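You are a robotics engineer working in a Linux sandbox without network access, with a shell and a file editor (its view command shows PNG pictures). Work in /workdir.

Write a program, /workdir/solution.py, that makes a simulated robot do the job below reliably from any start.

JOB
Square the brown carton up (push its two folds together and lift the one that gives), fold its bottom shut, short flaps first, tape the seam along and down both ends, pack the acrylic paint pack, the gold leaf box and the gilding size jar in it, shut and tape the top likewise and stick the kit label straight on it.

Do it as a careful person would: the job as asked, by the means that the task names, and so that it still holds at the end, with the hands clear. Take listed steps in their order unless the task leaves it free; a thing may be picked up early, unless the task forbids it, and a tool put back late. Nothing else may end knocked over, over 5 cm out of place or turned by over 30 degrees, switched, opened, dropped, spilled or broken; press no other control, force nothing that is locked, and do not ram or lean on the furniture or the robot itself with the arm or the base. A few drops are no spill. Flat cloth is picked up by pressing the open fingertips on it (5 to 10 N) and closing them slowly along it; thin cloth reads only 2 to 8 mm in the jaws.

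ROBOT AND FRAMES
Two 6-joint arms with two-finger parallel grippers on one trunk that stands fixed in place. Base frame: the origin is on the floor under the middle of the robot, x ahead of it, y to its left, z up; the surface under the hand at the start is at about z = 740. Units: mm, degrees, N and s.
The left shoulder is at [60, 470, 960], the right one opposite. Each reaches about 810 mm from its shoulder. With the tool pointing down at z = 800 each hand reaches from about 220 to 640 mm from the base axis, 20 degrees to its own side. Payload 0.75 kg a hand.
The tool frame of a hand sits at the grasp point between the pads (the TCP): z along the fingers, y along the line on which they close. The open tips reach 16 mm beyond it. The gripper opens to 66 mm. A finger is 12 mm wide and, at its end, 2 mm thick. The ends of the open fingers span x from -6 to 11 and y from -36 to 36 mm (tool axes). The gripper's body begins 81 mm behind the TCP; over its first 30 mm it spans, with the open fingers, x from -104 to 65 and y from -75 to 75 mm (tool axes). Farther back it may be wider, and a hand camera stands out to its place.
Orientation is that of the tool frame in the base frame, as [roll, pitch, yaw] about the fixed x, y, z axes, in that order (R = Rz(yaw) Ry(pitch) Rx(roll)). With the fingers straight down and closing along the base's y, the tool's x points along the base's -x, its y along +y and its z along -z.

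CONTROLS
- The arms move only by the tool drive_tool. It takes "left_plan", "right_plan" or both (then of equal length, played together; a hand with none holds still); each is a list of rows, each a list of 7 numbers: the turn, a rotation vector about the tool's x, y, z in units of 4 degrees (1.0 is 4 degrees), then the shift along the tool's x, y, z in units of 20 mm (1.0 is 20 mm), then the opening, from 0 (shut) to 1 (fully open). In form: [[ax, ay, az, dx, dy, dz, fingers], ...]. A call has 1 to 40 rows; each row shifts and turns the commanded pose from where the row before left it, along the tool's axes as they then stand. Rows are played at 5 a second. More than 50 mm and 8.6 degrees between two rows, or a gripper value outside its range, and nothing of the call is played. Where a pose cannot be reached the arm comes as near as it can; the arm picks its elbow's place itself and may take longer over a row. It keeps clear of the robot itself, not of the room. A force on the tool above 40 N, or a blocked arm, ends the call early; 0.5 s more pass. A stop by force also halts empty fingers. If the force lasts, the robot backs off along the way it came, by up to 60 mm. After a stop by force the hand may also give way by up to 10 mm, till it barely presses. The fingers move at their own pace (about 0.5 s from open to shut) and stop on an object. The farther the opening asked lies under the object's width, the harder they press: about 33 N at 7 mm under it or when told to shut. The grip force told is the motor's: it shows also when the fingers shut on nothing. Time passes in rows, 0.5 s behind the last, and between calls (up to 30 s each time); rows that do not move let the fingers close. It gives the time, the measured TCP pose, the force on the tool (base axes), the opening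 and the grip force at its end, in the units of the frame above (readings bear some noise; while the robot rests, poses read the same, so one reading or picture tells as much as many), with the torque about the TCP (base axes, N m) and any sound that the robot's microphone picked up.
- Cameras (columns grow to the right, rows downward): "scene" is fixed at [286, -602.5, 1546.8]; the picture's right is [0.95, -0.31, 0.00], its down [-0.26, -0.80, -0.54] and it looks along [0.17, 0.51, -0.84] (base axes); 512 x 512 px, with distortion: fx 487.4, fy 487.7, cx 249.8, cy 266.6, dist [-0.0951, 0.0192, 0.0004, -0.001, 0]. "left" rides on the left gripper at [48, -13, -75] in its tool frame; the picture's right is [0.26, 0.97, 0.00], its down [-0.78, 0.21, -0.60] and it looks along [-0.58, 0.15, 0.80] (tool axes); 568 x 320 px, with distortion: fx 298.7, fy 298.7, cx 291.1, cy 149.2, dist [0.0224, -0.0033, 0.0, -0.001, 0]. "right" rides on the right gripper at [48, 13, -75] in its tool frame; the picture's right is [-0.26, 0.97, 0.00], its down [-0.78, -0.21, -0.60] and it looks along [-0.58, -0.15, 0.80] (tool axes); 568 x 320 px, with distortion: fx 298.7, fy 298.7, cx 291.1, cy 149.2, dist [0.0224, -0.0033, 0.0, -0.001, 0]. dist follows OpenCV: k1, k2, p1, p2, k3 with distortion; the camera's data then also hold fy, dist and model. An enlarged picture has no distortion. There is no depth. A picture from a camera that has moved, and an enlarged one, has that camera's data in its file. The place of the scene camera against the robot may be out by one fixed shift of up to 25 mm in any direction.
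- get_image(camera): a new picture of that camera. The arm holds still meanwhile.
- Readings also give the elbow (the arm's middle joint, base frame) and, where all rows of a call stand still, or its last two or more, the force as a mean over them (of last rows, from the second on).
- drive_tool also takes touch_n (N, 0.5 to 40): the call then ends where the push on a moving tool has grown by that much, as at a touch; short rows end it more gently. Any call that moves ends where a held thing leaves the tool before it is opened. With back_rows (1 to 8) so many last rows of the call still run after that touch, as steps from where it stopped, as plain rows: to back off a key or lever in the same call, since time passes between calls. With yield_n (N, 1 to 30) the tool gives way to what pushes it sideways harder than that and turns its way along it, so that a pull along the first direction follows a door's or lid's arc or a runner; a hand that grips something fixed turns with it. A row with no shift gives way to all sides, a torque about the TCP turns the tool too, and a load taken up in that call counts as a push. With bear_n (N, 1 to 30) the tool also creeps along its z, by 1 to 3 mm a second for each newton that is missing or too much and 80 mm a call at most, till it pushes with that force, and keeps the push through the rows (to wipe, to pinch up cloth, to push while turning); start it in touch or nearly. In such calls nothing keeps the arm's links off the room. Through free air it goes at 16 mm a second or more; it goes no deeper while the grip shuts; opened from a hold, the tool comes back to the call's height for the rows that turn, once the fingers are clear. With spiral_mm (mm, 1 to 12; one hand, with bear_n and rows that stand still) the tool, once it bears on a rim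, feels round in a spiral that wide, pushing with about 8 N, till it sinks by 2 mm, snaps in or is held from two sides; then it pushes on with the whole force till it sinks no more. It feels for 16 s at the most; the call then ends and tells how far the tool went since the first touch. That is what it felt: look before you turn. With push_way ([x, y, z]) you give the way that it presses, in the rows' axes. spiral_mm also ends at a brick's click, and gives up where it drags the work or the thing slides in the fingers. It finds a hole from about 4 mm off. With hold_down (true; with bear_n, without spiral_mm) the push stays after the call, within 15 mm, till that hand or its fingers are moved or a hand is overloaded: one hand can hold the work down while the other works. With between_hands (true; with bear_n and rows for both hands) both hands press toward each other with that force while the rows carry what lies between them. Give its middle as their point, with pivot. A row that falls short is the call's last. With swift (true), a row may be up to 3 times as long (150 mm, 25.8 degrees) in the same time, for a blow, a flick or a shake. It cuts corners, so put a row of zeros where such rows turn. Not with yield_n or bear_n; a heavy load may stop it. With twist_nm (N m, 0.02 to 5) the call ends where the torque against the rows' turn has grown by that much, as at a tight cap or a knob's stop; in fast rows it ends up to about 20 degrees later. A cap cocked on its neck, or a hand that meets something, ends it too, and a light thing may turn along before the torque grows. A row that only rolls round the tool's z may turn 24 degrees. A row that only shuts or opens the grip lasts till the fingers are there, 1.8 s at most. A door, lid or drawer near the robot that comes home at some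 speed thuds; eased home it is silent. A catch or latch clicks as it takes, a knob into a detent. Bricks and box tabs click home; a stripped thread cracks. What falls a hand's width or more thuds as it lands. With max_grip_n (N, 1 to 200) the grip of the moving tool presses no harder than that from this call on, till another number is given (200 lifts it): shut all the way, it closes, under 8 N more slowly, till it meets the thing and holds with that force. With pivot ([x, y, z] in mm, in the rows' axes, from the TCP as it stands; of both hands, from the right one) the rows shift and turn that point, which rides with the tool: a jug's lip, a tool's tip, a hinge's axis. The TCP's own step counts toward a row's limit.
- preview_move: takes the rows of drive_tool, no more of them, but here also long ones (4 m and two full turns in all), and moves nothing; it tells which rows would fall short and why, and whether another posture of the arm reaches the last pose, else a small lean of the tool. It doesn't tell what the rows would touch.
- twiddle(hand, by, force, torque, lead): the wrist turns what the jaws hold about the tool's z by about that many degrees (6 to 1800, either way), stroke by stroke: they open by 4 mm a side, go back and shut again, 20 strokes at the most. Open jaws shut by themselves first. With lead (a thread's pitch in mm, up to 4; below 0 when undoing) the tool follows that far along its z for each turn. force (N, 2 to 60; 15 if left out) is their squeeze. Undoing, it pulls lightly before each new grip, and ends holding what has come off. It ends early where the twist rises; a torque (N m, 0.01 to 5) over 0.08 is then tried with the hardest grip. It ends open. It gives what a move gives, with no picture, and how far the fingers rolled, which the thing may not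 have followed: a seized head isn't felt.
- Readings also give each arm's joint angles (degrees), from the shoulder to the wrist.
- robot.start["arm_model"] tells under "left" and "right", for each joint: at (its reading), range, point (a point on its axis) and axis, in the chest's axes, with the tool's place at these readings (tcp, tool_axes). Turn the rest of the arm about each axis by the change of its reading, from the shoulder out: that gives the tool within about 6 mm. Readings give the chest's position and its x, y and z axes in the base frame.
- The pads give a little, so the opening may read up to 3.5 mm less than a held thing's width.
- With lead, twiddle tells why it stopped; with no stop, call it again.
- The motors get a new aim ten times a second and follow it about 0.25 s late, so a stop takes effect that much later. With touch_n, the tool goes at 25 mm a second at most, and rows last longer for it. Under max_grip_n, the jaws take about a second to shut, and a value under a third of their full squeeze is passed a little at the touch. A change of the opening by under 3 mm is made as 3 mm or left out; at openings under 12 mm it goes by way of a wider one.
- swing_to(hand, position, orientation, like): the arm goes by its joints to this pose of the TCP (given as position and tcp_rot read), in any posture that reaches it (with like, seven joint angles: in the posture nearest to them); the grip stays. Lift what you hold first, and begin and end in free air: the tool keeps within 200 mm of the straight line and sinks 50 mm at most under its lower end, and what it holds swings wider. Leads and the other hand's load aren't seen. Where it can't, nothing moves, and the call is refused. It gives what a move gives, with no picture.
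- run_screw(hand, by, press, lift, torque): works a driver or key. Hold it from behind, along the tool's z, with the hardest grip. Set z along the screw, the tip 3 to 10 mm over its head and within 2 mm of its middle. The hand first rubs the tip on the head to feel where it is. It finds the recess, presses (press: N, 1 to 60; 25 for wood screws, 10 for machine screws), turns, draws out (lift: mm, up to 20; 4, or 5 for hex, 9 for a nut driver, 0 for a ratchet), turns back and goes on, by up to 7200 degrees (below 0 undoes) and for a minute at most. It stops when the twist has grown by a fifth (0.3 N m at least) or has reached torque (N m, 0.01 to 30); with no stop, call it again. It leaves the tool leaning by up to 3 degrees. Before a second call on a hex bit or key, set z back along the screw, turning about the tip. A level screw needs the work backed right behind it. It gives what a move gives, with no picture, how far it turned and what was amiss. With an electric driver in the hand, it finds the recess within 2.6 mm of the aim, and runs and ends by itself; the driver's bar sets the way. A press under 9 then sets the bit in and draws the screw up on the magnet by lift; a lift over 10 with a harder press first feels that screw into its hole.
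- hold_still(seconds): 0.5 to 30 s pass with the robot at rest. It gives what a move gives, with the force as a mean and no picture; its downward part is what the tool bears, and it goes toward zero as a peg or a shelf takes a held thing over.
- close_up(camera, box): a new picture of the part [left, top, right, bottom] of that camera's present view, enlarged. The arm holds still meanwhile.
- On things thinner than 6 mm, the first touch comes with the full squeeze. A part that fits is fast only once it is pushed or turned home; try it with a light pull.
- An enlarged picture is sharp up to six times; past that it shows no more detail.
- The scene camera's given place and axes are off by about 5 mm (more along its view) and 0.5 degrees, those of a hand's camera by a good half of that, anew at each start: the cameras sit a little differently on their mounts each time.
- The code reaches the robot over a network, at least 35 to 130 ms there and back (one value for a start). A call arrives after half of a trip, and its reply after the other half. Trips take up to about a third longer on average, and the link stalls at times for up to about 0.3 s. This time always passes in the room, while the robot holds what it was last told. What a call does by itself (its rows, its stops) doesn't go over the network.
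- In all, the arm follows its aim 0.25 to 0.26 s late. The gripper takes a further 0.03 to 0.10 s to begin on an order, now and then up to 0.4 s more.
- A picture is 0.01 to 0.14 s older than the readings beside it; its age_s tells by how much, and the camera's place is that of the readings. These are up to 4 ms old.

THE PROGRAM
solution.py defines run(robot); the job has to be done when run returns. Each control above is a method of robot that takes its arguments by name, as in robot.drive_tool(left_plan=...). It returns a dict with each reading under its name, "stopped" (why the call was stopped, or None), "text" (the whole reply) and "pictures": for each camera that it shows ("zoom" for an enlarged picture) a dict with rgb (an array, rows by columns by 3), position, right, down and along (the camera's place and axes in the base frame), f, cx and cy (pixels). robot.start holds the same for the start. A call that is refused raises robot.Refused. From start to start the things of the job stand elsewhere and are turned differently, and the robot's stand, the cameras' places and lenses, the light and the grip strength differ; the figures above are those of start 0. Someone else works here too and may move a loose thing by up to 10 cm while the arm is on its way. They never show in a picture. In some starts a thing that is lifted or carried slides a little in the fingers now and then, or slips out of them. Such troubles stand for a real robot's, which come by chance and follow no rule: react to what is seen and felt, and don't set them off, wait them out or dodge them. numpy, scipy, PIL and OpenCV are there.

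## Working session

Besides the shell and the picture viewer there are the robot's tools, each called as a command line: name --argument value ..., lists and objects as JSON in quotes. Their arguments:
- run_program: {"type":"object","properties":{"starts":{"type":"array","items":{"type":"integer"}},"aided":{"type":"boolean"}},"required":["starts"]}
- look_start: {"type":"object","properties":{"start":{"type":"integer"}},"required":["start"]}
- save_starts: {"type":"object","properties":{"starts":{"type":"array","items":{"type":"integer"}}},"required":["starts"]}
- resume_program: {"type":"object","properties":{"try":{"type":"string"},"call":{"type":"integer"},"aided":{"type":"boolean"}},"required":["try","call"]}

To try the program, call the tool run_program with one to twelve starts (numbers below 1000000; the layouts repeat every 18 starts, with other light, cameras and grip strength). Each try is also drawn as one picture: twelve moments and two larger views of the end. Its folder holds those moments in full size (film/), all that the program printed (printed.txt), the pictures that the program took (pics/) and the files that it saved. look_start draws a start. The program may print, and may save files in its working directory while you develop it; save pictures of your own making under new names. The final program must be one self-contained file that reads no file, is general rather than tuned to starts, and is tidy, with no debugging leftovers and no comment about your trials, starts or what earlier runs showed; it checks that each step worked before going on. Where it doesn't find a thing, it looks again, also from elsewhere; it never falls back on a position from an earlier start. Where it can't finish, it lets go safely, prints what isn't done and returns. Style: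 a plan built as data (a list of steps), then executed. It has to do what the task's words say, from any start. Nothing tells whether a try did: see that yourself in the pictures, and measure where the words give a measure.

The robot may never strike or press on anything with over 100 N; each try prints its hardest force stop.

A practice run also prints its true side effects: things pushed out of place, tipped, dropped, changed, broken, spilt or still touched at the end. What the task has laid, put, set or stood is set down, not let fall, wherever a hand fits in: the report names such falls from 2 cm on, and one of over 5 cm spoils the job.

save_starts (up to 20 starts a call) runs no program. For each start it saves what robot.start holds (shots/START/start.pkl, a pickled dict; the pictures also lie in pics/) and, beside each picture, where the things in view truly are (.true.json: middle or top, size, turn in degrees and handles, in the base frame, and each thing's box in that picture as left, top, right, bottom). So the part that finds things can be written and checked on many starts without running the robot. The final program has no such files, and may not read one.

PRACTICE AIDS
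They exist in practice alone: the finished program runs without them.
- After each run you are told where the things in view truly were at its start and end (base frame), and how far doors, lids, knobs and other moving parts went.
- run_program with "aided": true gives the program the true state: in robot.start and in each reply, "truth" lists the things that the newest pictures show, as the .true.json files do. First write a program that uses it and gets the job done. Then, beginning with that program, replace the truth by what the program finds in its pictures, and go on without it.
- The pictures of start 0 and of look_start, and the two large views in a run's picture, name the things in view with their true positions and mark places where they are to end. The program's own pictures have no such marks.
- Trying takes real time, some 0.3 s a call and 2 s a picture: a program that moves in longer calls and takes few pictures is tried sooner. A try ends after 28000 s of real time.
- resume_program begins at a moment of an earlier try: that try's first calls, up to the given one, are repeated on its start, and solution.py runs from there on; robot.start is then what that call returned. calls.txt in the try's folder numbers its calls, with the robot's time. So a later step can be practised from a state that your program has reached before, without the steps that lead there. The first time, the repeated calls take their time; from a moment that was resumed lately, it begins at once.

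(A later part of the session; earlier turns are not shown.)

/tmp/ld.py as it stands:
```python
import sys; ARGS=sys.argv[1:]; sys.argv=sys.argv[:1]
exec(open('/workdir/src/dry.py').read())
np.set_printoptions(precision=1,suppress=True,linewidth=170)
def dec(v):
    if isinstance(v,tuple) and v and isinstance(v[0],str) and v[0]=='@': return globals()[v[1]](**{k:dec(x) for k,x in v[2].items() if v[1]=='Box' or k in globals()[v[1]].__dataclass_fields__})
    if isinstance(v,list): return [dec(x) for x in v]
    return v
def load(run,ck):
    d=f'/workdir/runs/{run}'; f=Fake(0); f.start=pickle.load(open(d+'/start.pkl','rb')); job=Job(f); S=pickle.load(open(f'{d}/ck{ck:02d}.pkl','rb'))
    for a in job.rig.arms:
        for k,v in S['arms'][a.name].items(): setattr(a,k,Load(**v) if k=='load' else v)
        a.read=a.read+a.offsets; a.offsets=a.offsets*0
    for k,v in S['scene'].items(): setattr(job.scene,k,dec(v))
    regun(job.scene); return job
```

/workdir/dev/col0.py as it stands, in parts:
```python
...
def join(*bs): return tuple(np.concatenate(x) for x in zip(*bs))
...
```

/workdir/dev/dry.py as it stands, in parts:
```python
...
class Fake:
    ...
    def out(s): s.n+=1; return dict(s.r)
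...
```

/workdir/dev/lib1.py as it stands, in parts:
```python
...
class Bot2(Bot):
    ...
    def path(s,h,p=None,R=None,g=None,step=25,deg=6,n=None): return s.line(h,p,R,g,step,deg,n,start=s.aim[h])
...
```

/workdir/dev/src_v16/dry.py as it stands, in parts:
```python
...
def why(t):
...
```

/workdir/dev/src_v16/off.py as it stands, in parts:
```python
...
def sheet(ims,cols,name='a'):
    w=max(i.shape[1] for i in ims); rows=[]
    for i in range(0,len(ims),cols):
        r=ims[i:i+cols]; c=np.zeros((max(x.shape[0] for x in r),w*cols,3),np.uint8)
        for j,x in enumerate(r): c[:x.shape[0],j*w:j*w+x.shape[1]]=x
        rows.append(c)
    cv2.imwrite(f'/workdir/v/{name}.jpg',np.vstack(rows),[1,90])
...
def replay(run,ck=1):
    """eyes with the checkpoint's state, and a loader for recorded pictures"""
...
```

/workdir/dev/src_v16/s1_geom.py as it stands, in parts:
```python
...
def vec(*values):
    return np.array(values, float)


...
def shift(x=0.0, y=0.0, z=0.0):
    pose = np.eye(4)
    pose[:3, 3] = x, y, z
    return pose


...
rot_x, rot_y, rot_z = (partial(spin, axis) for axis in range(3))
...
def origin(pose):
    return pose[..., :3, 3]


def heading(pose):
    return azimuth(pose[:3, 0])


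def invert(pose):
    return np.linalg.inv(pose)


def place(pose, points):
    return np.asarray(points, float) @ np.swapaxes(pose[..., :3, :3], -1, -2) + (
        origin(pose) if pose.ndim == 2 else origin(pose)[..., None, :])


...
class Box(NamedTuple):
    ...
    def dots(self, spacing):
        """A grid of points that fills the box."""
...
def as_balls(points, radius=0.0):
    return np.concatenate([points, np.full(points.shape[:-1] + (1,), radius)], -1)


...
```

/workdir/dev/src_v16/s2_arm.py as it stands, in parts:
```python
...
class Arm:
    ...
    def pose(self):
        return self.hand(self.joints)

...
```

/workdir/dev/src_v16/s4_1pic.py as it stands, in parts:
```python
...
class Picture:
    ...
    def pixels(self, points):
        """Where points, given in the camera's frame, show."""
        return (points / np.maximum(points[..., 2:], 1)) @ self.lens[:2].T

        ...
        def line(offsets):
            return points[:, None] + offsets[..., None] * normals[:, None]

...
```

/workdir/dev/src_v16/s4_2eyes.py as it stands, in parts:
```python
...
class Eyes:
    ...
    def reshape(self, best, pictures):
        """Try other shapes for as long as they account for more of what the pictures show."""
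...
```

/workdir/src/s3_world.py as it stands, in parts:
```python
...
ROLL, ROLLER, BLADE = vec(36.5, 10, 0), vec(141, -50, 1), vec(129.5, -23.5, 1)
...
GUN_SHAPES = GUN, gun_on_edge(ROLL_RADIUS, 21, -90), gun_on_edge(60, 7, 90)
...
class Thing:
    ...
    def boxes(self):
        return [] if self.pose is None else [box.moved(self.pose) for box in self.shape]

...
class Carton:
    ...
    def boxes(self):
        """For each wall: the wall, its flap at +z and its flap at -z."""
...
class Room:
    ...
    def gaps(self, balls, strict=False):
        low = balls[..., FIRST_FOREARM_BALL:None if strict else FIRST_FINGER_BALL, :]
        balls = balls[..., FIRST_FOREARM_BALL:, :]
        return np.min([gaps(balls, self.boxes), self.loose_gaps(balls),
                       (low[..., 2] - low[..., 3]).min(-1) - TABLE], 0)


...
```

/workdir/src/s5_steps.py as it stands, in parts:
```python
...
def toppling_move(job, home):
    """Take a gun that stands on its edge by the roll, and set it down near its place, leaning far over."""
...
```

View /workdir/v/a.jpg

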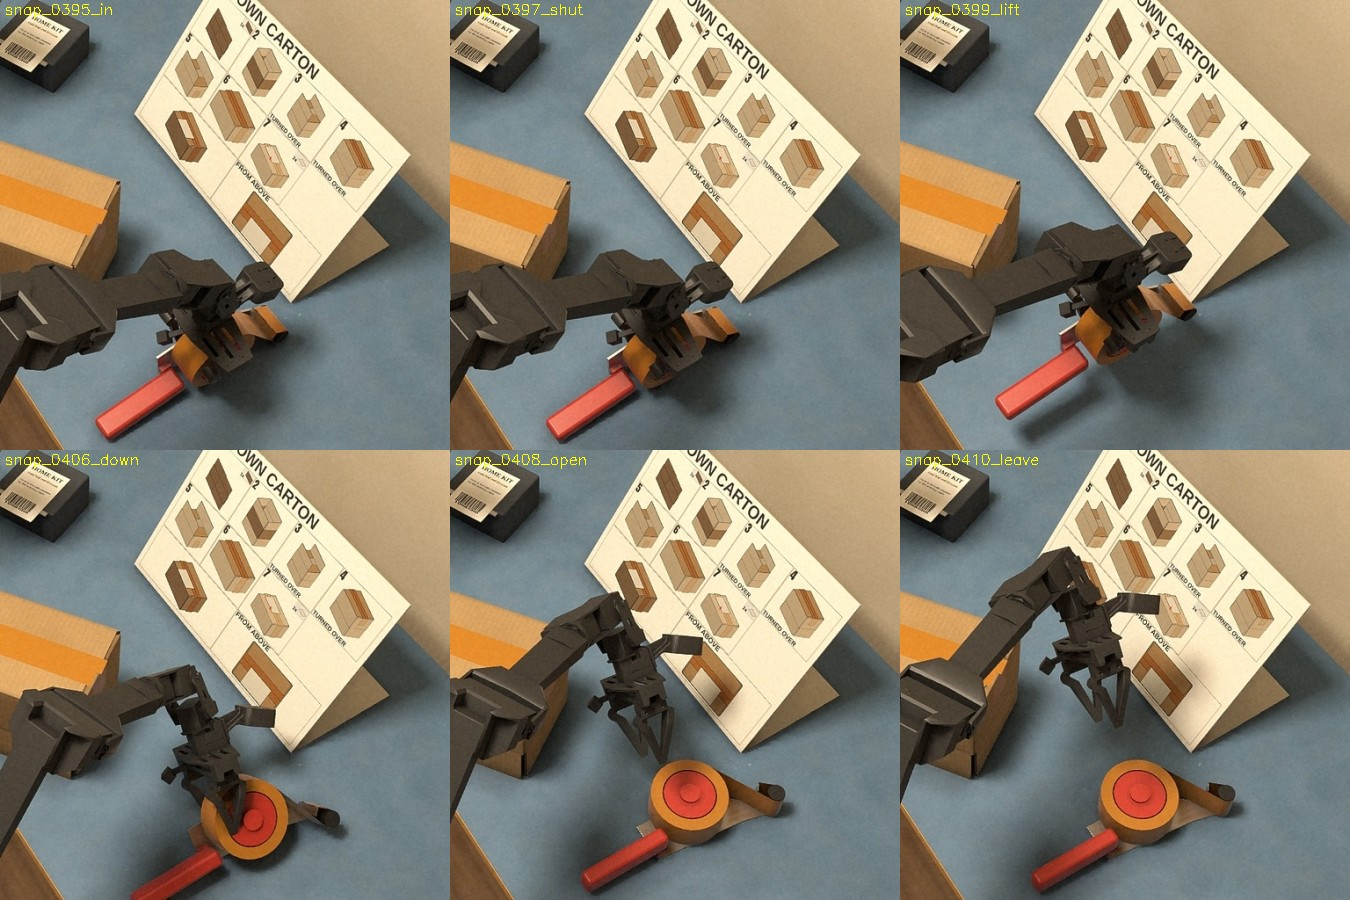

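```bash
cd /workdir; export OMP_NUM_THREADS=1 OPENBLAS_NUM_THREADS=1; cat > /tmp/tu.py <<'E'
exec(open('/tmp/ld.py').read())
import os,random
runs=sorted(glob.glob('/workdir/runs/12[01]_*'))[:18]
k=int(ARGS[0]); rng=np.random.default_rng(1)
for d in runs[k::2]:
    r=os.path.basename(d); out=[]
    for ck in (9,22):
      for shape in GUN_SHAPES[1:]:
        job=load(r,ck); g=job.scene.gun; home=g.pose.copy()
        res=[]
        for t in range(2):
            while True:
                g.shape=shape; g.pose=shift(*rng.normal(0,45,2))@home@shift(ROLL[0])@rot_z(rng.normal(0,30))
                if gaps(as_balls(np.vstack([b.dots(30) for b in g.boxes()]))[None],job.scene.boxes(g))[0]>5: break
            t0=time.time(); m=toppling_move(job,home)
            res.append(f'{m.spare:.0f}'+('' if m.spare>0 else '('+' '.join(why(t) for t in m.tracks if t.spare<=0)+f' {origin(g.pose)[:2]} {heading(g.pose):.0f})'))
        out.append(' '.join(res))
    print(r,int(r[-4:])%18,origin(home)[:2],' | '.join(out),flush=True)
E
timeout 550 python /tmp/tu.py 0 > /tmp/o0 2>&1 & timeout 550 python /tmp/tu.py 1 > /tmp/o1 2>&1; wait; cat /tmp/o0 /tmp/o1; grep -l " shut .* r .*w5[34]\." runs/1[01]*/log.txt runs/09*/log.txt
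```

```text
120_start4014 0 [ 462.9 -550.6] 12 12 | 12 12 | 12 12 | 12 12
120_start4016 2 [ 470.7 -434.7] 12 12 | 12 12 | 12 12 | 12 12
120_start4018 4 [ 486.1 -513.1] 12 12 | 12 12 | 12 12 | 12 12
120_start4020 6 [ 480.4 -457.5] 12 12 | 12 12 | 12 12 | 12 12
120_start4022 8 [ 473.9 -459.3] 12 12 | 12 12 | 12 12 | 12 12
120_start4024 10 [ 481.9 -469. ] 12 12 | 12 12 | 12 12 | 12 12
121_start4026 12 [ 487.  -563.4] 12 12 | 12 12 | 12 12 | 12 12
121_start4028 14 [ 528.  -611.9] 12 12 | 12 12 | 12 12 | 12 12
121_start4030 16 [ 473.6 -463. ] 12 12 | 12 12 | 12 12 | 12 12
120_start4015 1 [ 544.3 -502.9] 12 12 | 12 12 | 12 12 | 12 12
120_start4017 3 [ 443.5 -471.5] 12 12 | 12 12 | 12 12 | 12 12
120_start4019 5 [ 532.3 -386.8] 12 12 | 12 12 | 12 12 | 12 12
120_start4021 7 [ 507.4 -380.2] 12 12 | 12 12 | 12 12 | 12 12
120_start4023 9 [ 491.7 -592.2] 12 12 | 12 12 | 12 12 | 12 12
120_start4025 11 [ 433.6 -647.9] 12 12 | 12 12 | 12 12 | 12 12
121_start4027 13 [ 432.8 -511.8] 12 12 | 12 12 | 12 12 | 12 12
121_start4029 15 [ 481.9 -566.1] 12 12 | 12 12 | 12 12 | 12 12
121_start4031 17 [ 455.3 -483.6] 12 12 | 12 12 | 12 12 | 12 12
runs/119_start3007/log.txt
runs/119_start3008/log.txt
runs/119_start3010/log.txt
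runs/119_start3012/log.txt
runs/119_start3017/log.txt
runs/119_start3018/log.txt
runs/119_start3023/log.txt
```

```bash
cd /workdir; ls -t dev/*.py dev/x/* | head -8; diff <(sed -n '/^def run(robot)/,$p' runs/119_start3007/solution.py | tail -30) /dev/null | tail -32; cut -c1-160 runs/119_start3007/log.txt | tail -42
```

```text
dev/p1.py
dev/final_v4.py
dev/x/drops.py
dev/x/refold.py
dev/final_v3.py
dev/final_v2.py
dev/final_v1.py
dev/e18.py
1,30d0
<         for step in work_through(job,plan): print('Not done:',step.name)
<         if 'experiment' in globals(): experiment(job)
<         log('end',NCALL[0],STRENGTH,f'real {time.time()-T0:.0f}'); save_state(job,'ck99.pkl')
<     except Enough: log('enough')
<     except Exception:
<         log(traceback.format_exc(limit=-4)); snap(job.rig,'fail')
< 
< def experiment(job):
<     gun = job.scene.gun; home = gun.pose.copy(); first = dict(TRUTH['red tape gun'])
<     for k in range(3):
<         log(f'== 7 drop {k} (call {NCALL[0]})')
<         try:
<             move, dip = stroke_move(job, job.scene.carton); stroke = move.tracks[0]
<             take_gun(job, (dip, 44, 41))
<             row = stroke.rows[stroke.spans['round'][-1 if k < 2 else -2].stop - 1]
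<             job.rig.travel(job.right, row[:6], job.scene.room(), 0)
<             job.rig.call('drive_tool', right_plan=[[0,0,0,0,0,0,.5]]*2)
<             job.rig.call('drive_tool', right_plan=[[0,0,0,0,0,0,0]]*8)
<             job.right.row[6] = 0
<             snap(job.rig, 'dropped'); log('DROPPED', TRUTH.get('red tape gun'))
<             try: job.let_go()
<             except Trouble as t: log('!! let_go', t)
<             log('LANDED', TRUTH.get('red tape gun'), gun.on_edge)
<             if TRUTH['red tape gun']['tilt'] > 150: return
<             left = work_through(job, PLAN[4:5])
<             job.eyes.find(gun); t = TRUTH['red tape gun']
<             log('BACK', len(left), vec(*t['centre']) - first['centre'], t['yaw'] - first['yaw'], t['tilt'])
<             if left: return
<         except Trouble as t:
<             log('!! drop', t); return
   419 down     r [ 530 -533  761] e[-2.3  1.7  0.9] r0.7 F[-8  2  1] w21.8
       gun true slant 13 roller [-244 -75 -64]
       true [[543.0, -508.0, 774.0], 36.0, 1]
       in hand [ 28.2 -16.7  11. ]
   421 open     r [ 533 -534  761] e[1.  0.9 2. ] r0.1 F[-6  3  5] w32.1
       true [[543.0, -508.0, 769.0], 35.0, 0]
   423 leave    r [ 533 -533  850] e[0.5 1.2 1.1] r0.3 F[-1  0 -6] w32.1
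     423 find None [137/164 d0.7 n2 p2] tape gun [ 544.2 -502.1] 36 err [1.8 1.1] 0.7
BACK 0 [ 0. -2.  0.] -1.0 0
== 7 drop 2 (call 425)
     426 confirm True [140/173 d0.7 n1 p2] tape gun [ 544.1 -502.1] 36 err [1.8 1.1] 0.7
     429 confirm True [112/162 d0.7 n1 p2] tape gun [ 544.1 -502.1] 37 err [1.7 1.1] 1.5
   432 in       r [ 531 -533  760] e[0.2 1.7 0.9] r0.3 F[-6  2  3] w35.2
   433 shut     r [ 532 -534  760] e[2.  0.1 1.3] r0.4 F[-2 -1  3] w21.8
       true [[544.0, -509.0, 769.0], 36.0, 0]
   435 lift     r [ 530 -533  855] e[-0.4  1.4 -4.5] r0.9 F[ -2   0 -10] w21.8
      heard: thud
       gun true slant 11 roller [-91 44 -75]
       true [[540.0, -333.0, 769.0], 142.0, 0]
       in hand [153.3 -41.7 240.2]
DROPPED {'name': 'red tape gun', 'centre': [540.0, -333.0, 769.0], 'size': [307.0, 125.0, 58.0], 'yaw': 142.0, 'tilt': 0, 'foot_top_z': [740.0, 798.0], 'handles
   441 away     r [ 446 -368 1110] e[-2.   0.8  1. ] r0.1 F[ 1  0 -4] w11.7
   442 away     l [ 421  408 1169] e[-0.1  1.7 -2.9] r0.4 F[-6  1 -6] w65.1
     442 find None [212/277 d0.5 n6 p2] tape gun [ 539.1 -326.9] 141 err [1.1 1.3] -1.4
LANDED {'name': 'red tape gun', 'centre': [540.0, -333.0, 769.0], 'size': [307.0, 125.0, 58.0], 'yaw': 142.0, 'tilt': 0, 'foot_top_z': [740.0, 798.0], 'handles'
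     446 find None [284/372 d0.5 n6 p3] tape gun [ 539.2 -327.3] 141 err [1.1 0.9] -1.6
     454 confirm True [241/311 d0.7 n1 p3] tape gun [ 539.6 -327.7] 142 err [1.5 0.5] -0.8
     462 confirm True [192/259 d0.7 n1 p3] tape gun [ 539.7 -328.8] 142 err [ 1.7 -0.5] -0.3
   466 in       r [ 582 -338  760] e[1.3 1.  5.1] r0.7 F[2 1 3] w36.7
   467 shut     r [ 582 -339  759] e[1.1 0.4 4. ] r0.6 F[-5  0  4] w21.8
       true [[541.0, -333.0, 769.0], 142.0, 0]
   469 lift     r [ 581 -339  851] e[-0.   0.3 -4.5] r0.6 F[  1   1 -10] w21.8
   476 down     r [ 527 -537  761] e[3.6 2.7 4.9] r0.9 F[0 1 1] w21.8
       gun true slant 8 roller [-238 -83 -79]
       true [[550.0, -503.0, 770.0], 36.0, 0]
       in hand [ 41.7 -17.7  -4.9]
   478 open     r [ 528 -538  760] e[4.5 1.4 5.4] r1.2 F[0 0 2] w31.6
       true [[550.0, -504.0, 769.0], 37.0, 0]
   480 leave    r [ 528 -537  849] e[5.  2.1 3.6] r1.1 F[ 0  0 -4] w31.6
     480 find None [246/275 d0.5 n1 p2] tape gun [ 549.6 -499.9] 37 err [ 0.3 -0.7] -0.7
BACK 0 [7. 2. 0.] 1.0 0
end 485 {'left': 25.1, 'right': 31.4} real 1656
```

```bash
cd /workdir; grep -H "^LANDED" runs/11[6-9]_*/log.txt | sed -E "s/runs\/(.*)\/log.txt:LANDED.*'centre': (\[[^]]*\]).*'yaw': ([-0-9.]*), 'tilt': ([0-9]*).*/\1 \2 \3 \4/"; grep -l "rec" /dev/null; ls runs/119_start3007 | grep -c "^p0"; cat /tmp/pp.py | head -20
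```

```text
119_start3006 [461.0, -416.0, 767.0] 121.0 176
119_start3007 [575.0, -420.0, 789.0] 126.0 90
119_start3007 [553.0, -341.0, 789.0] 152.0 90
119_start3007 [540.0, -333.0, 769.0] 142.0 0
119_start3008 [533.0, -443.0, 789.0] 103.0 90
119_start3008 [456.0, -480.0, 767.0] 152.0 176
119_start3009 [432.0, -470.0, 769.0] -11.0 0
119_start3010 [518.0, -386.0, 789.0] 122.0 90
119_start3010 [421.0, -402.0, 767.0] 121.0 176
119_start3011 [601.0, -626.0, 767.0] -180.0 176
119_start3012 [587.0, -429.0, 789.0] 129.0 90
119_start3012 [574.0, -202.0, 769.0] 136.0 0
119_start3017 [530.0, -398.0, 789.0] 126.0 90
119_start3017 [535.0, -339.0, 789.0] 142.0 90
119_start3017 [630.0, -398.0, 769.0] 100.0 0
119_start3018 [616.0, -343.0, 769.0] 124.0 0
119_start3018 [555.0, -257.0, 769.0] 167.0 0
119_start3018 [561.0, -538.0, 789.0] 140.0 90
119_start3020 [453.0, -490.0, 767.0] 127.0 175
119_start3023 [456.0, -490.0, 769.0] 7.0 0
188
import sys,glob,pickle,cv2,numpy as np
run=sys.argv[1]; ims=[]
for a in sys.argv[2:]:
    lo,hi=(map(int,a.split('-')) if '-' in a else (int(a),int(a)))
    for f in sorted(glob.glob(f'/workdir/runs/{run}/p0*.pkl')):
        n=int(f[-8:-4])
        if lo<=n<=hi:
            d=pickle.load(open(f,'rb')); im=d['shot']['rgb'][...,::-1]; h=320; im=cv2.resize(im,(int(im.shape[1]*h/im.shape[0]),h)); c=np.zeros((320,568,3),np.uint8); c[:,:im.shape[1]]=im[:,:568]
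            cv2.putText(c,f'{n} {d["cam"]}',(4,16),0,.55,(0,255,255),1); ims.append(c)
while len(ims)%3: ims.append(np.zeros_like(ims[0]))
cv2.imwrite('/workdir/v/a.jpg',np.vstack([np.hstack(ims[i:i+3]) for i in range(0,len(ims),3)]),[1,90])
```

```bash
cd /workdir; for r in 3006 3008 3010 3011 3020; do echo $r; grep -n "^LANDED\|^end\|^!!\|find .*tape gun" runs/119_start$r/log.txt | tail -4 | cut -c1-330; ls runs/119_start$r/ck*; tail -2 runs/119_start$r/calls.txt; done; python - <<'E'
import glob,pickle,cv2,numpy as np
ims=[]
for r in (3006,3008,3010,3020):
    fs=sorted(glob.glob(f'/workdir/runs/119_start{r}/p0*.pkl'))[-3:]
    for f in fs:
        d=pickle.load(open(f,'rb')); im=d['shot']['rgb'][...,::-1]; h=320; im=cv2.resize(im,(int(im.shape[1]*h/im.shape[0]),h)); c=np.zeros((320,568,3),np.uint8); c[:,:im.shape[1]]=im[:,:568]
        cv2.putText(c,f'{r} {f[-8:-4]} {d["cam"]}',(4,16),0,.55,(0,255,255),1); ims.append(c)
cv2.imwrite('/workdir/v/a.jpg',np.vstack([np.hstack(ims[i:i+3]) for i in range(0,len(ims),3)]),[1,90])
E
```

```text
3006
109:     259 find raised [34/158 d3.7 n6 p2] tape gun [ 519.6 -253.9] 35 err [ 60.1 162.9] -85.7
110:!! let_go cannot find the tape gun
111:LANDED {'name': 'red tape gun', 'centre': [461.0, -416.0, 767.0], 'size': [307.0, 125.0, 58.0], 'yaw': 121.0, 'tilt': 176, 'foot_top_z': [727.0, 808.0], 'handles': [[495.0, -505.0, 761.0]]} False
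112:end 303 {'left': 10.1, 'right': 23.7} real 1466
runs/119_start3006/ck01.pkl
runs/119_start3006/ck02.pkl
runs/119_start3006/ck03.pkl
runs/119_start3006/ck04.pkl
runs/119_start3006/ck05.pkl
runs/119_start3006/ck06.pkl
runs/119_start3006/ck99.pkl
302 696.2 s get_image
303 696.4 s close_up
3008
143:     341 find raised [21/85 d2.4 n6 p2] tape gun [ 505.6 -257. ] 27 err [ 45.4 224.2] 55.1
144:!! let_go cannot find the tape gun
145:LANDED {'name': 'red tape gun', 'centre': [456.0, -480.0, 767.0], 'size': [307.0, 125.0, 58.0], 'yaw': 152.0, 'tilt': 176, 'foot_top_z': [728.0, 807.0], 'handles': [[530.0, -540.0, 761.0]]} False
146:end 381 {'left': 12.7, 'right': 25.7} real 1430
runs/119_start3008/ck01.pkl
runs/119_start3008/ck02.pkl
runs/119_start3008/ck03.pkl
runs/119_start3008/ck04.pkl
runs/119_start3008/ck05.pkl
runs/119_start3008/ck06.pkl
runs/119_start3008/ck99.pkl
380 806.0 s get_image
381 806.2 s get_image
3010
152:     342 find raised [37/163 d2.5 n6 p2] tape gun [ 528.1 -268.8] 10 err [ 98.9 130.8] 68.7
153:!! let_go cannot find the tape gun
154:LANDED {'name': 'red tape gun', 'centre': [421.0, -402.0, 767.0], 'size': [307.0, 125.0, 58.0], 'yaw': 121.0, 'tilt': 176, 'foot_top_z': [727.0, 808.0], 'handles': [[455.0, -491.0, 761.0]]} False
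155:end 385 {'left': 21.5, 'right': 33.5} real 1652
runs/119_start3010/ck01.pkl
runs/119_start3010/ck02.pkl
runs/119_start3010/ck03.pkl
runs/119_start3010/ck04.pkl
runs/119_start3010/ck05.pkl
runs/119_start3010/ck06.pkl
runs/119_start3010/ck99.pkl
384 839.9 s get_image
385 840.0 s close_up
3011
78:     203 find raised [11/51 d3.6 n6 p2] tape gun [ 530.7 -266.9] 23 err [-73.1 356.1] 22.8
79:!! let_go cannot find the tape gun
80:LANDED {'name': 'red tape gun', 'centre': [601.0, -626.0, 767.0], 'size': [307.0, 125.0, 58.0], 'yaw': -180.0, 'tilt': 176, 'foot_top_z': [727.0, 808.0], 'handles': [[694.0, -643.0, 761.0]]} False
81:end 247 {'left': 26.4, 'right': 33.3} real 1300
runs/119_start3011/ck01.pkl
runs/119_start3011/ck02.pkl
runs/119_start3011/ck03.pkl
runs/119_start3011/ck04.pkl
runs/119_start3011/ck05.pkl
runs/119_start3011/ck06.pkl
runs/119_start3011/ck99.pkl
246 636.2 s get_image
247 636.4 s close_up
3020
109:     278 find raised [3/93 d14.7 n6 p2] tape gun [ 518.6 -269.1] -1 err [ 64.9 218.8] 51.7
110:!! let_go cannot find the tape gun
111:LANDED {'name': 'red tape gun', 'centre': [453.0, -490.0, 767.0], 'size': [307.0, 125.0, 58.0], 'yaw': 127.0, 'tilt': 175, 'foot_top_z': [726.0, 809.0], 'handles': [[496.0, -575.0, 761.0]]} False
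112:end 318 {'left': 19.3, 'right': 27.4} real 1449
runs/119_start3020/ck01.pkl
runs/119_start3020/ck02.pkl
runs/119_start3020/ck03.pkl
runs/119_start3020/ck04.pkl
runs/119_start3020/ck05.pkl
runs/119_start3020/ck06.pkl
runs/119_start3020/ck99.pkl
317 689.3 s get_image
318 689.5 s get_image
```

View /workdir/v/a.jpg

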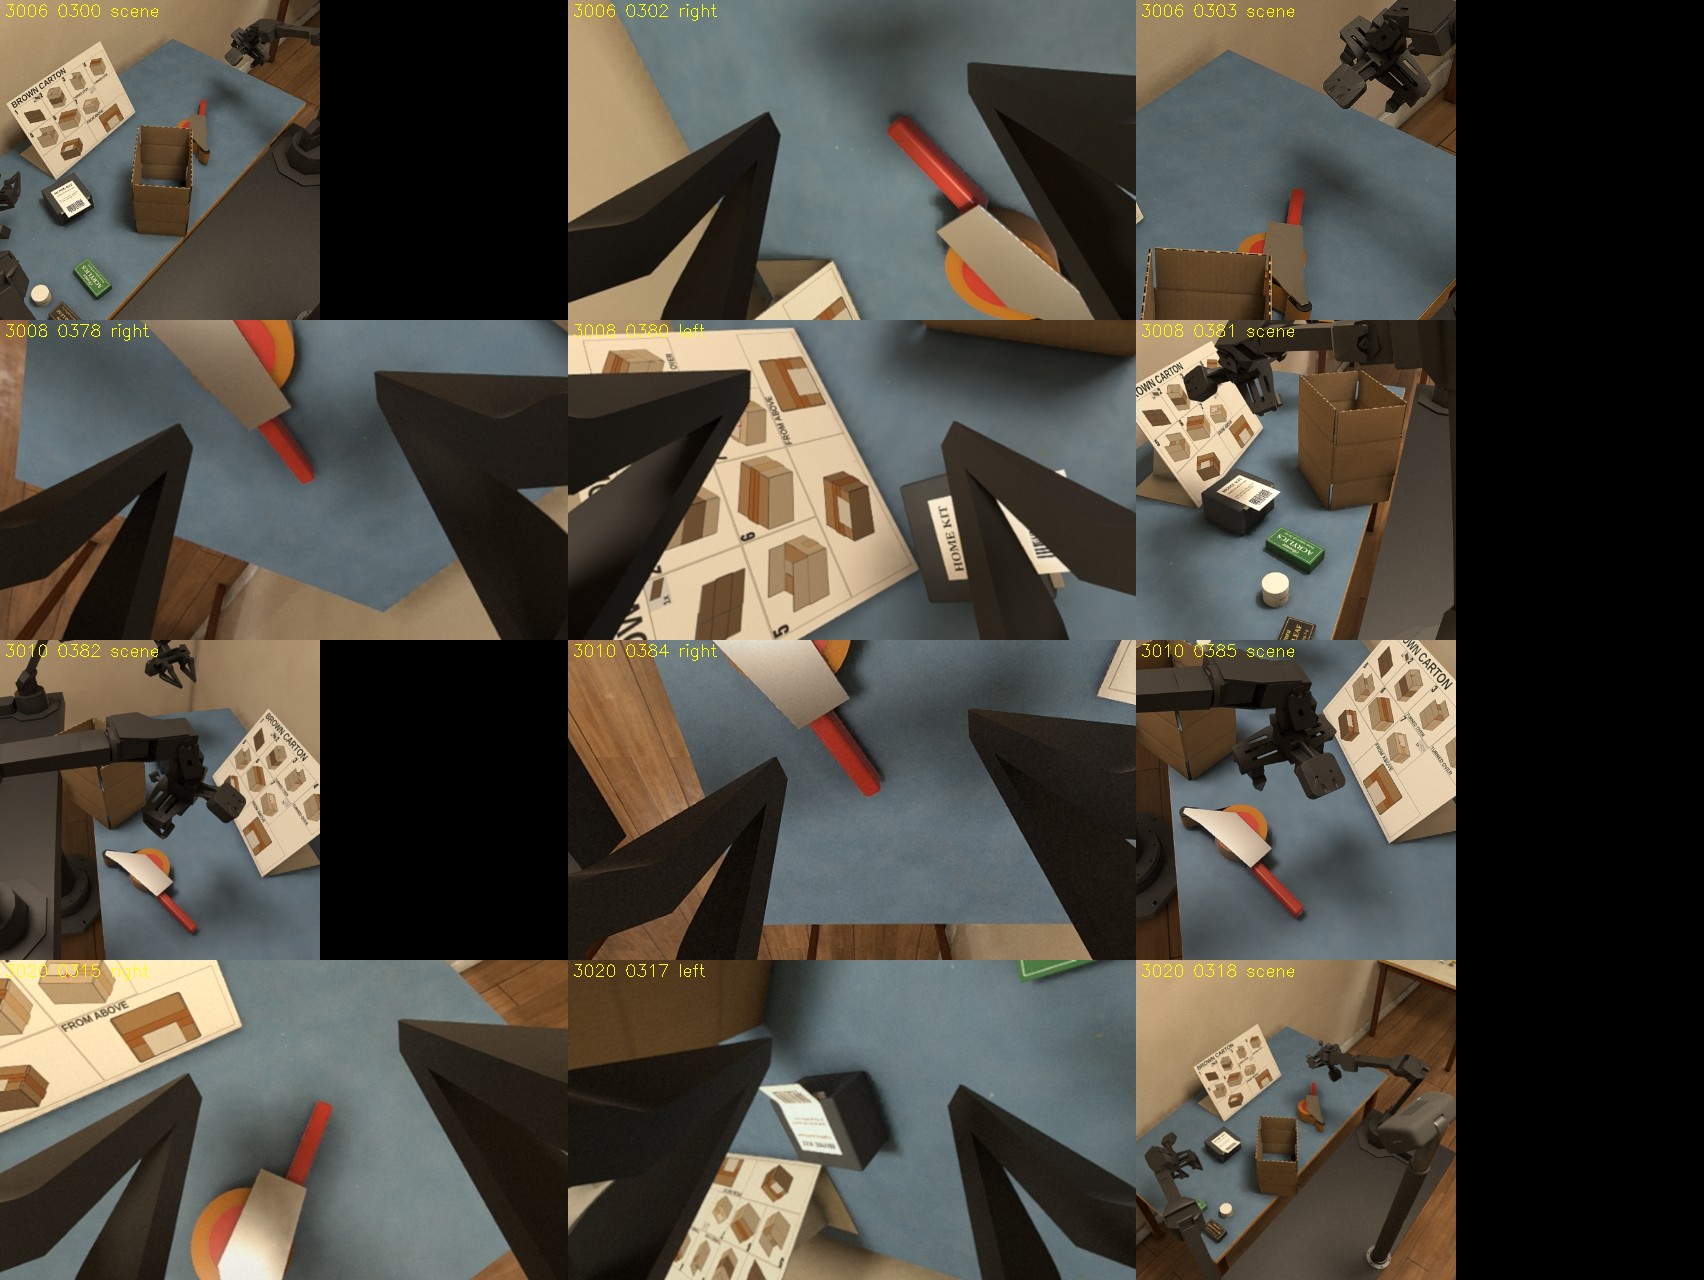

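```bash
cd /workdir; sed -n '/^class Track/,$p' src/s2_arm.py; sed -n '/^class Room/,$p' src/s3_world.py
```

```text
class Track:
    """A hand's way through named legs of keys, solved for the joints.

    `spare` is the least that the way keeps from joint limits and from obstacles.
    """

    def __init__(self, arm, legs, room, start=None, load=None, may_flip=True):
        self.arm, self.load, self.spans = arm, load or Load(), {}
        last = next(iter(legs.values()))[0]
        if start is not None:
            last = Key(arm.hand(start[:6]), start[6], start[7:])
        poses, extras = [last.pose], [np.r_[last.grip, last.push]]
        for name, keys in legs.items():
            self.spans[name] = []
            for key in keys:
                step = invert(last.pose) @ key.pose
                count = math.ceil(max(key.rows, np.linalg.norm(origin(step)) / key.pace,
                                      np.linalg.norm(turn_of(step)) / 5))
                shares = np.arange(1, count + 1) / count
                self.spans[name].append(slice(len(poses) - 1, len(poses) + count))
                poses.extend(blend(last.pose, key.pose, shares))
                extras.extend(extras[-1] + np.outer(shares, np.r_[key.grip, key.push] - extras[-1]))
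                last = key
        self.rows, self.spare = None, -math.inf
        poses = np.array(poses)
        both = arm.solve(poses)
        if np.isnan(both).any():
            return
        firsts = both[:1 + may_flip, 0] if start is None else [start[:6]]
        paths = [arm.follow(poses, first) for first in firsts]
        path = max(paths, key=lambda p: min(joint_spare(p), AMPLE) - np.abs(p[:, 3]).mean() / 90)
        self.rows, self.spare = np.hstack([path, extras]), min(joint_spare(path), AMPLE)
        if self.spare > AT_A_PINCH:
            self.spare = min(self.spare, leeway(room.gaps(self.balls()).min()))

    def balls(self):
        return self.arm.balls(self.rows[:, :6], self.rows[:, 6], self.load)

    def shifted(self, offset):
        """The same track, a little to one side; what keeps its shape is the way of the load's contact."""
        links = self.arm.links(self.rows[:, :6])
        spot, axes = place(links[:, 5], [self.load.contact]), self.arm.axes(links)
        slopes = np.concatenate([np.radians(np.cross(axes, spot - origin(links))), axes], -1)
        track = copy(self)
        track.rows = self.rows.copy()
        track.rows[:, :6] += np.linalg.solve(slopes @ np.swapaxes(slopes, 1, 2) + np.eye(6) / 50,
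                                             slopes[..., :3] @ offset[:, None])[..., 0]
        return track

    def __getitem__(self, name):
        return Leg(name, self.arm, [self.rows[span] for span in self.spans[name]])


def joint_spare(path):
    """Degrees to spare to joint limits, to the stretched elbow and to a straight or whirling wrist."""
    whirl = np.abs(np.diff(path, axis=0)).max(initial=0)
    return min((path - JOINT_LOW).min() - 3, (JOINT_HIGH - path).min() - 3,
               path[:, 2].min() - 22, np.abs(path[:, 4]).min() - 5, 35 - whirl)


def leeway(gap):
    """What a gap leaves to spare. The balls are roomy, so a slight overlap will do at a pinch."""
    return max(gap - 3, (gap + 4) / 8) if gap > -4 else gap + 4


def best_of(options, spare=lambda option: option.spare, patience=20):
    """The first option with plenty to spare, else the one with most. Once a fair one is found, only
    so many more are tried."""
    best, most = None, -math.inf
    for option in options:
        value = spare(option)
        if best is None or value > most + min(.5, abs(most) / 10):
            best, most = option, value
        patience -= most > FAIR
        if most >= AMPLE - .5 or patience < 0:
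            break
    return best


def first_fair(options, spare=lambda option: option.spare):
    """The first option with a fair amount to spare, else the one with most."""
    return best_of(options, lambda option: min(3 * spare(option), AMPLE))


def first_possible(options):
    return best_of(options, lambda option: AMPLE if option.spare > 0 else option.spare)


def resample(rows, count):
    """`count` rows evenly along the given ones, less the first."""
    at = np.linspace(0, len(rows) - 1, count + 1)[1:]
    return np.column_stack([np.interp(at, np.arange(len(rows)), column) for column in rows.T])


def sweep(joints):
    return np.linalg.norm(joints * JOINT_SWEEP, axis=-1)


def find_route(arm, goal, free_gap):
    """Waypoints in joint space from the arm's aim to the goal; `free_gap` rates joint angles."""
    ends = np.array([arm.row[:6], goal])
    end_gaps = np.minimum(free_gap(ends), ROUTE_GAP)

    def is_free(a, b):
        line = np.linspace(a, b, 2 + int(sweep(b - a) / 20))
        needed = (end_gaps[:, None] - 3 + sweep(line - ends[:, None]) / 10).min(0)
        return (free_gap(line) >= np.minimum(needed, ROUTE_GAP)).all()

    def usable(nodes):
        nodes = [n for n in nodes if joint_spare(n[None]) > 0 and origin(arm.hand(n))[2] < CEILING]
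        return [n for n in nodes if free_gap(n[None])[0] > ROUTE_GAP]

    nodes = list(ends) + usable(
        arm.follow((shift(z=up) @ arm.hand(end) @ back(away))[None], end)[0]
        for end in ends for up, away in ((0, 60), (60, 0), (60, 60), (140, 0), (140, 90), (240, 40)))
    verdicts, dice = {}, np.random.default_rng(0)
    for _ in range(8):
        costs = sweep(np.array(nodes)[:, None] - np.array(nodes)) + 100
        while True:
            for (i, j), free in verdicts.items():
                if not free:
                    costs[i, j] = costs[j, i] = 0
            _, before = dijkstra(costs, indices=1, return_predecessors=True)
            if before[0] < 0:
                break
            way = [0]
            while way[-1] != 1:
                way.append(before[way[-1]])
            for edge in zip(way, way[1:]):
                if edge not in verdicts:
                    verdicts[edge] = is_free(nodes[edge[0]], nodes[edge[1]])
                if not verdicts[edge]:
                    break
            else:
                return [nodes[i] for i in way]
        shares = np.clip(dice.uniform(-.5, 1.5, (16, 6)), 0, 1)
        extra = ends[0] + shares * (ends[1] - ends[0]) + dice.normal(0, 15, (16, 6))
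        extra[:, 1:3] = dice.uniform((-55, 50), (15, 125), (16, 2))
        nodes += usable(extra)
    raise NoWay(f"the {arm.name} arm finds no free way")


# ---------------------------------------------------------------------------- driving

class Rig:
    """Both arms of the robot, driven in true joint angles."""

    def __init__(self, robot):
        self.robot = robot
        self.left, self.right = self.arms = Arm("left"), Arm("right")
        self.note(robot.start)
        for arm in self.arms:
            arm.row[6] = min(arm.width / JAWS, 1)
            arm.start_afresh()

    def other(self, arm):
        return self.right if arm is self.left else self.left

    def note(self, reply):
        for arm in self.arms:
            if arm.name + "_position" in reply:
                arm.take_reading(reply)
        return reply

    def call(self, control, **arguments):
        try:
            return self.note(getattr(self.robot, control)(**arguments))
        except self.robot.Refused as refusal:
            raise Refusal(f"{control} was refused: {refusal}") from None

    def wait(self, seconds):
        self.call("hold_still", seconds=seconds)

    def drive(self, rows, **options):
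        """Play rows, given as {arm: rows}; steps too long for the robot are divided."""
        orders = {}
        for arm, own in rows.items():
            first = np.r_[arm.ordered, arm.row[6]]
            orders[arm] = np.vstack([first, np.c_[arm.orders_for(own), own[:, 6]]])
            arm.ordered = orders[arm][-1, :6]
        sizes = [np.abs(tool_steps(arm, own)) for arm, own in orders.items()]
        parts = np.ceil(np.max([np.maximum(np.linalg.norm(s[:, :3], axis=1) / 2,
                                           np.linalg.norm(s[:, 3:], axis=1) / 2.3)
                                for s in sizes], 0) + 1e-9).astype(int)
        plans = {}
        for arm, own in orders.items():
            own = np.vstack([own[:1]] + [resample(own[i:i + 2], n) for i, n in enumerate(parts)])
            plans[arm.name + "_plan"] = np.c_[tool_steps(arm, own), own[1:, 6].clip(0, 1)].tolist()
        for i in range(0, parts.sum(), 40):
            reply = self.call("drive_tool", **{k: p[i:i + 40] for k, p in plans.items()}, **options)
            check_stop(reply, rows)

    def play(self, *legs, **options):
        """Drive the arms through their legs, key by key in step with each other."""
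        rows = {leg.arm: [] for leg in legs}
        for stretches in zip(*(leg.stretches for leg in legs)):
            count = max(map(len, stretches)) - 1
            for leg, stretch in zip(legs, stretches):
                rows[leg.arm].extend(resample(stretch, count))
        self.drive({arm: np.array(own) for arm, own in rows.items()}, **options)

    def settle(self, *arms, within=1.0):
        """Trim the orders till the hands stand at their aims, apart from the way they push."""
        for _ in range(4):
            errors = {}
            for arm in arms:
                miss, push = arm.miss, arm.push
                held_off = push * (miss @ push) / (push @ push + 1e-9)
                if np.linalg.norm(miss - held_off) > within:
                    wanted = arm.follow((shift(*-held_off) @ arm.target)[None], arm.row[:6])[0]
                    errors[arm] = np.clip(np.nan_to_num(wanted - arm.joints), -3, 3)
            if not errors:
                return
            for arm, error in errors.items():
                arm.trim, arm.trimmed_at = arm.trim_for(arm.row[:6]) + error, arm.row[:6]
                arm.trail = np.clip(arm.trail + error / .15, -1, 1)
            self.drive({arm: arm.row[None] for arm in errors})

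    def swing(self, arm, joints):
        """Go to joint angles near by as an absolute order, which also sets the wrist's posture;
        tells whether the robot has taken the order."""
        row, ordered = arm.row, arm.orders_for(np.r_[joints, arm.row[6], NOWHERE][None])[0]
        pose = arm.hand(ordered) @ back(TIP)
        angles = Rotation.from_matrix(pose[:3, :3]).as_euler("xyz", degrees=True)
        try:
            reply = self.call("swing_to", hand=arm.name, position=origin(pose).tolist(),
                              orientation=angles.tolist(), like=np.insert(ordered, 2, 0).tolist())
        except Refusal:
            arm.row = row
            return False
        arm.ordered = ordered
        check_stop(reply, [arm])
        return True

    def travel(self, arm, goal, room, grip=None):
        """Bring an arm to joint angles on a way that is clear of the room and the other arm."""
        grip = arm.row[6] if grip is None else grip
        other, widest = self.other(arm).body(), max(grip, arm.width / JAWS)

        def free_gap(joints):
            balls = arm.balls(joints, widest)
            return np.minimum(room.gaps(balls, strict=True), ball_gaps(balls, other) - 10)

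        arm.trim = np.zeros(6)
        for _ in range(3):
            if self.take_route(arm, find_route(arm, goal, free_gap), grip):
                return
            arm.start_afresh()
        raise Trouble(f"the {arm.name} arm does not follow its way")

    def take_route(self, arm, route, grip):
        """Tells whether the arm has got to the route's end."""
        for index, stretch in enumerate(split_route(route)):
            if index:
                self.swing(arm, stretch[0])
            path = np.vstack([eased(a, b) for a, b in zip([arm.row[:6]] + stretch[1:], stretch[1:])])
            grips = np.linspace(arm.row[6], grip, len(path) + 1)[1:]
            self.drive({arm: np.c_[path, grips, np.zeros((len(path), 3))]})
            if sweep(arm.joints - stretch[-1]) > 40:
                if np.linalg.norm(arm.miss) > 60 or not self.swing(arm, stretch[-1]):
                    return False
        return True


def check_stop(reply, arms):
    if reply["stopped"]:
        for arm in arms:
            arm.start_afresh()
        raise Trouble(f"a move was stopped: {reply['stopped']}")


def split_route(route):
    """Rows get stuck where the wrist is straight, so leave gaps there for swings."""
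    stretches = [[route[0]]]
    for a, b in zip(route, route[1:]):
        if a[4] * b[4] < 0:
            shares = np.clip((a[4] - np.sign(a[4]) * vec(BENT, -BENT)) / (a[4] - b[4]), 0, 1)
            stretches[-1].append(a + shares[0] * (b - a))
            stretches.append([a + shares[1] * (b - a)])
        stretches[-1].append(b)
    return stretches


def eased(a, b):
    """Joint angles from one set to the other, starting and ending slowly."""
    count = 2 + int(max(sweep(b - a) / 32, np.abs(b - a)[3:].sum() / 8))
    shares = np.arange(1, count + 1) / count
    return a + np.outer(shares - sin(360 * shares) / 12, b - a)


def tool_steps(arm, orders):
    """The robot's rows, less the opening, that lead from each set of joint angles to the next."""
    poses = arm.hand(orders[:, :6]) @ back(TIP)
    steps = invert(poses[:-1]) @ poses[1:]
    return np.c_[turn_of(steps) / 4, origin(steps) / 20]


class Room:
    """What the arms must keep off. Outside of routes, fingers and loads may reach the table.

    Loose boxes can be moved out of the way, so coming near them only leaves less to spare.
    """

    def __init__(self, boxes, loose=()):
        self.boxes, self.loose = ROBOT_BOXES + boxes, loose

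    def loose_gaps(self, balls):
        return np.maximum(gaps(balls, self.loose), IN_THE_WAY) - 5

    def gaps(self, balls, strict=False):
        low = balls[..., FIRST_FOREARM_BALL:None if strict else FIRST_FINGER_BALL, :]
        balls = balls[..., FIRST_FOREARM_BALL:, :]
        return np.min([gaps(balls, self.boxes), self.loose_gaps(balls),
                       (low[..., 2] - low[..., 3]).min(-1) - TABLE], 0)


class Scene:
    """Where the things are believed to be."""

    def __init__(self):
        self.carton = None
        self.items = [Item.sized("acrylic paint pack", (110, 52, 28), "green", 0),
                      Item.sized("gold leaf box", (85, 50, 32), "glossy", 28),
                      Item.sized("gilding size jar", (48, 48, 41), "pale", -45, is_round=True)]
        self.gun = Gun("tape gun", GUN, turns=80, height=GUN_HEIGHT)
        self.feeder = Thing("label feeder", FEEDER, turns=60)
        self.leaflet = Thing("leaflet", LEAFLET, grain=20, turns=20)
        self.unseen = UNSEEN
        self.near_edge, self.left_edge = 200.0, 500.0       # of the table

    @property
    def table(self):
        """As much of its top as is surely there."""
        return box_between((self.near_edge, self.left_edge - 1300, TABLE - 20),
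                           (self.near_edge + 700, self.left_edge - 10, TABLE), "table")

    def things(self):
        return [thing for thing in (self.carton, self.gun, self.feeder, self.leaflet, *self.items)
                if thing is not None and thing.pose is not None]

    def loose_items(self):
        return [item for item in self.items if item.pose is not None]

    def packed_boxes(self, carton):
        return [item.box(carton.pose @ item.slot) for item in self.items if item.slot is not None]

    def boxes(self, *but):
        left_out = [thing.name for thing in but]
        return [box for thing in self.things() if thing.name not in left_out for box in thing.boxes()]

    def room(self, *but):
        return Room(self.unseen + self.boxes(*but))
```

```bash
cd /workdir; export OMP_NUM_THREADS=1; cat > /tmp/t1.py <<'E'
exec(open('/workdir/src/off.py').read())
ims=[]
for run,ns in (('119_start3010',(385,384)),('119_start3006',(302,)),('119_start3020',(315,))):
    E,pics,S=replay(run,99); t=S['truth']['red tape gun']
    G=S['gauge']@shift(*t['centre'])@rot_z(t['yaw'])@rot_y(-4)@rot_x(180)
    for n in ns:
        p=pics(n,n)[0]; im=cv2.undistort(p.shot['rgb'],p.lens,vec(*p.shot.get('dist',[0]*5)))[...,::-1]
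        xs,ys=np.meshgrid(np.arange(-170,170,.5),np.arange(80,-80,-.5)); P=place(invert(p.pose)@G,np.c_[xs.ravel(),ys.ravel(),np.full(xs.size,-29)])
        o=cv2.remap(im,p.pixels(P).reshape(*xs.shape,2).astype(np.float32),None,cv2.INTER_LINEAR).copy()
        for x in range(-150,170,50): cv2.line(o,(2*(x+170),0),(2*(x+170),320),(0,255,255),1); cv2.putText(o,str(x),(2*(x+170)+2,12),0,.4,(0,255,255))
        for y in range(-75,80,25): cv2.line(o,(0,2*(80-y)),(680,2*(80-y)),(0,255,255),1); cv2.putText(o,str(y),(2,2*(80-y)-2),0,.4,(0,255,255))
        ims.append(o)
sheet(ims,2)
E
python /tmp/t1.py
```

```text
(no output)
```

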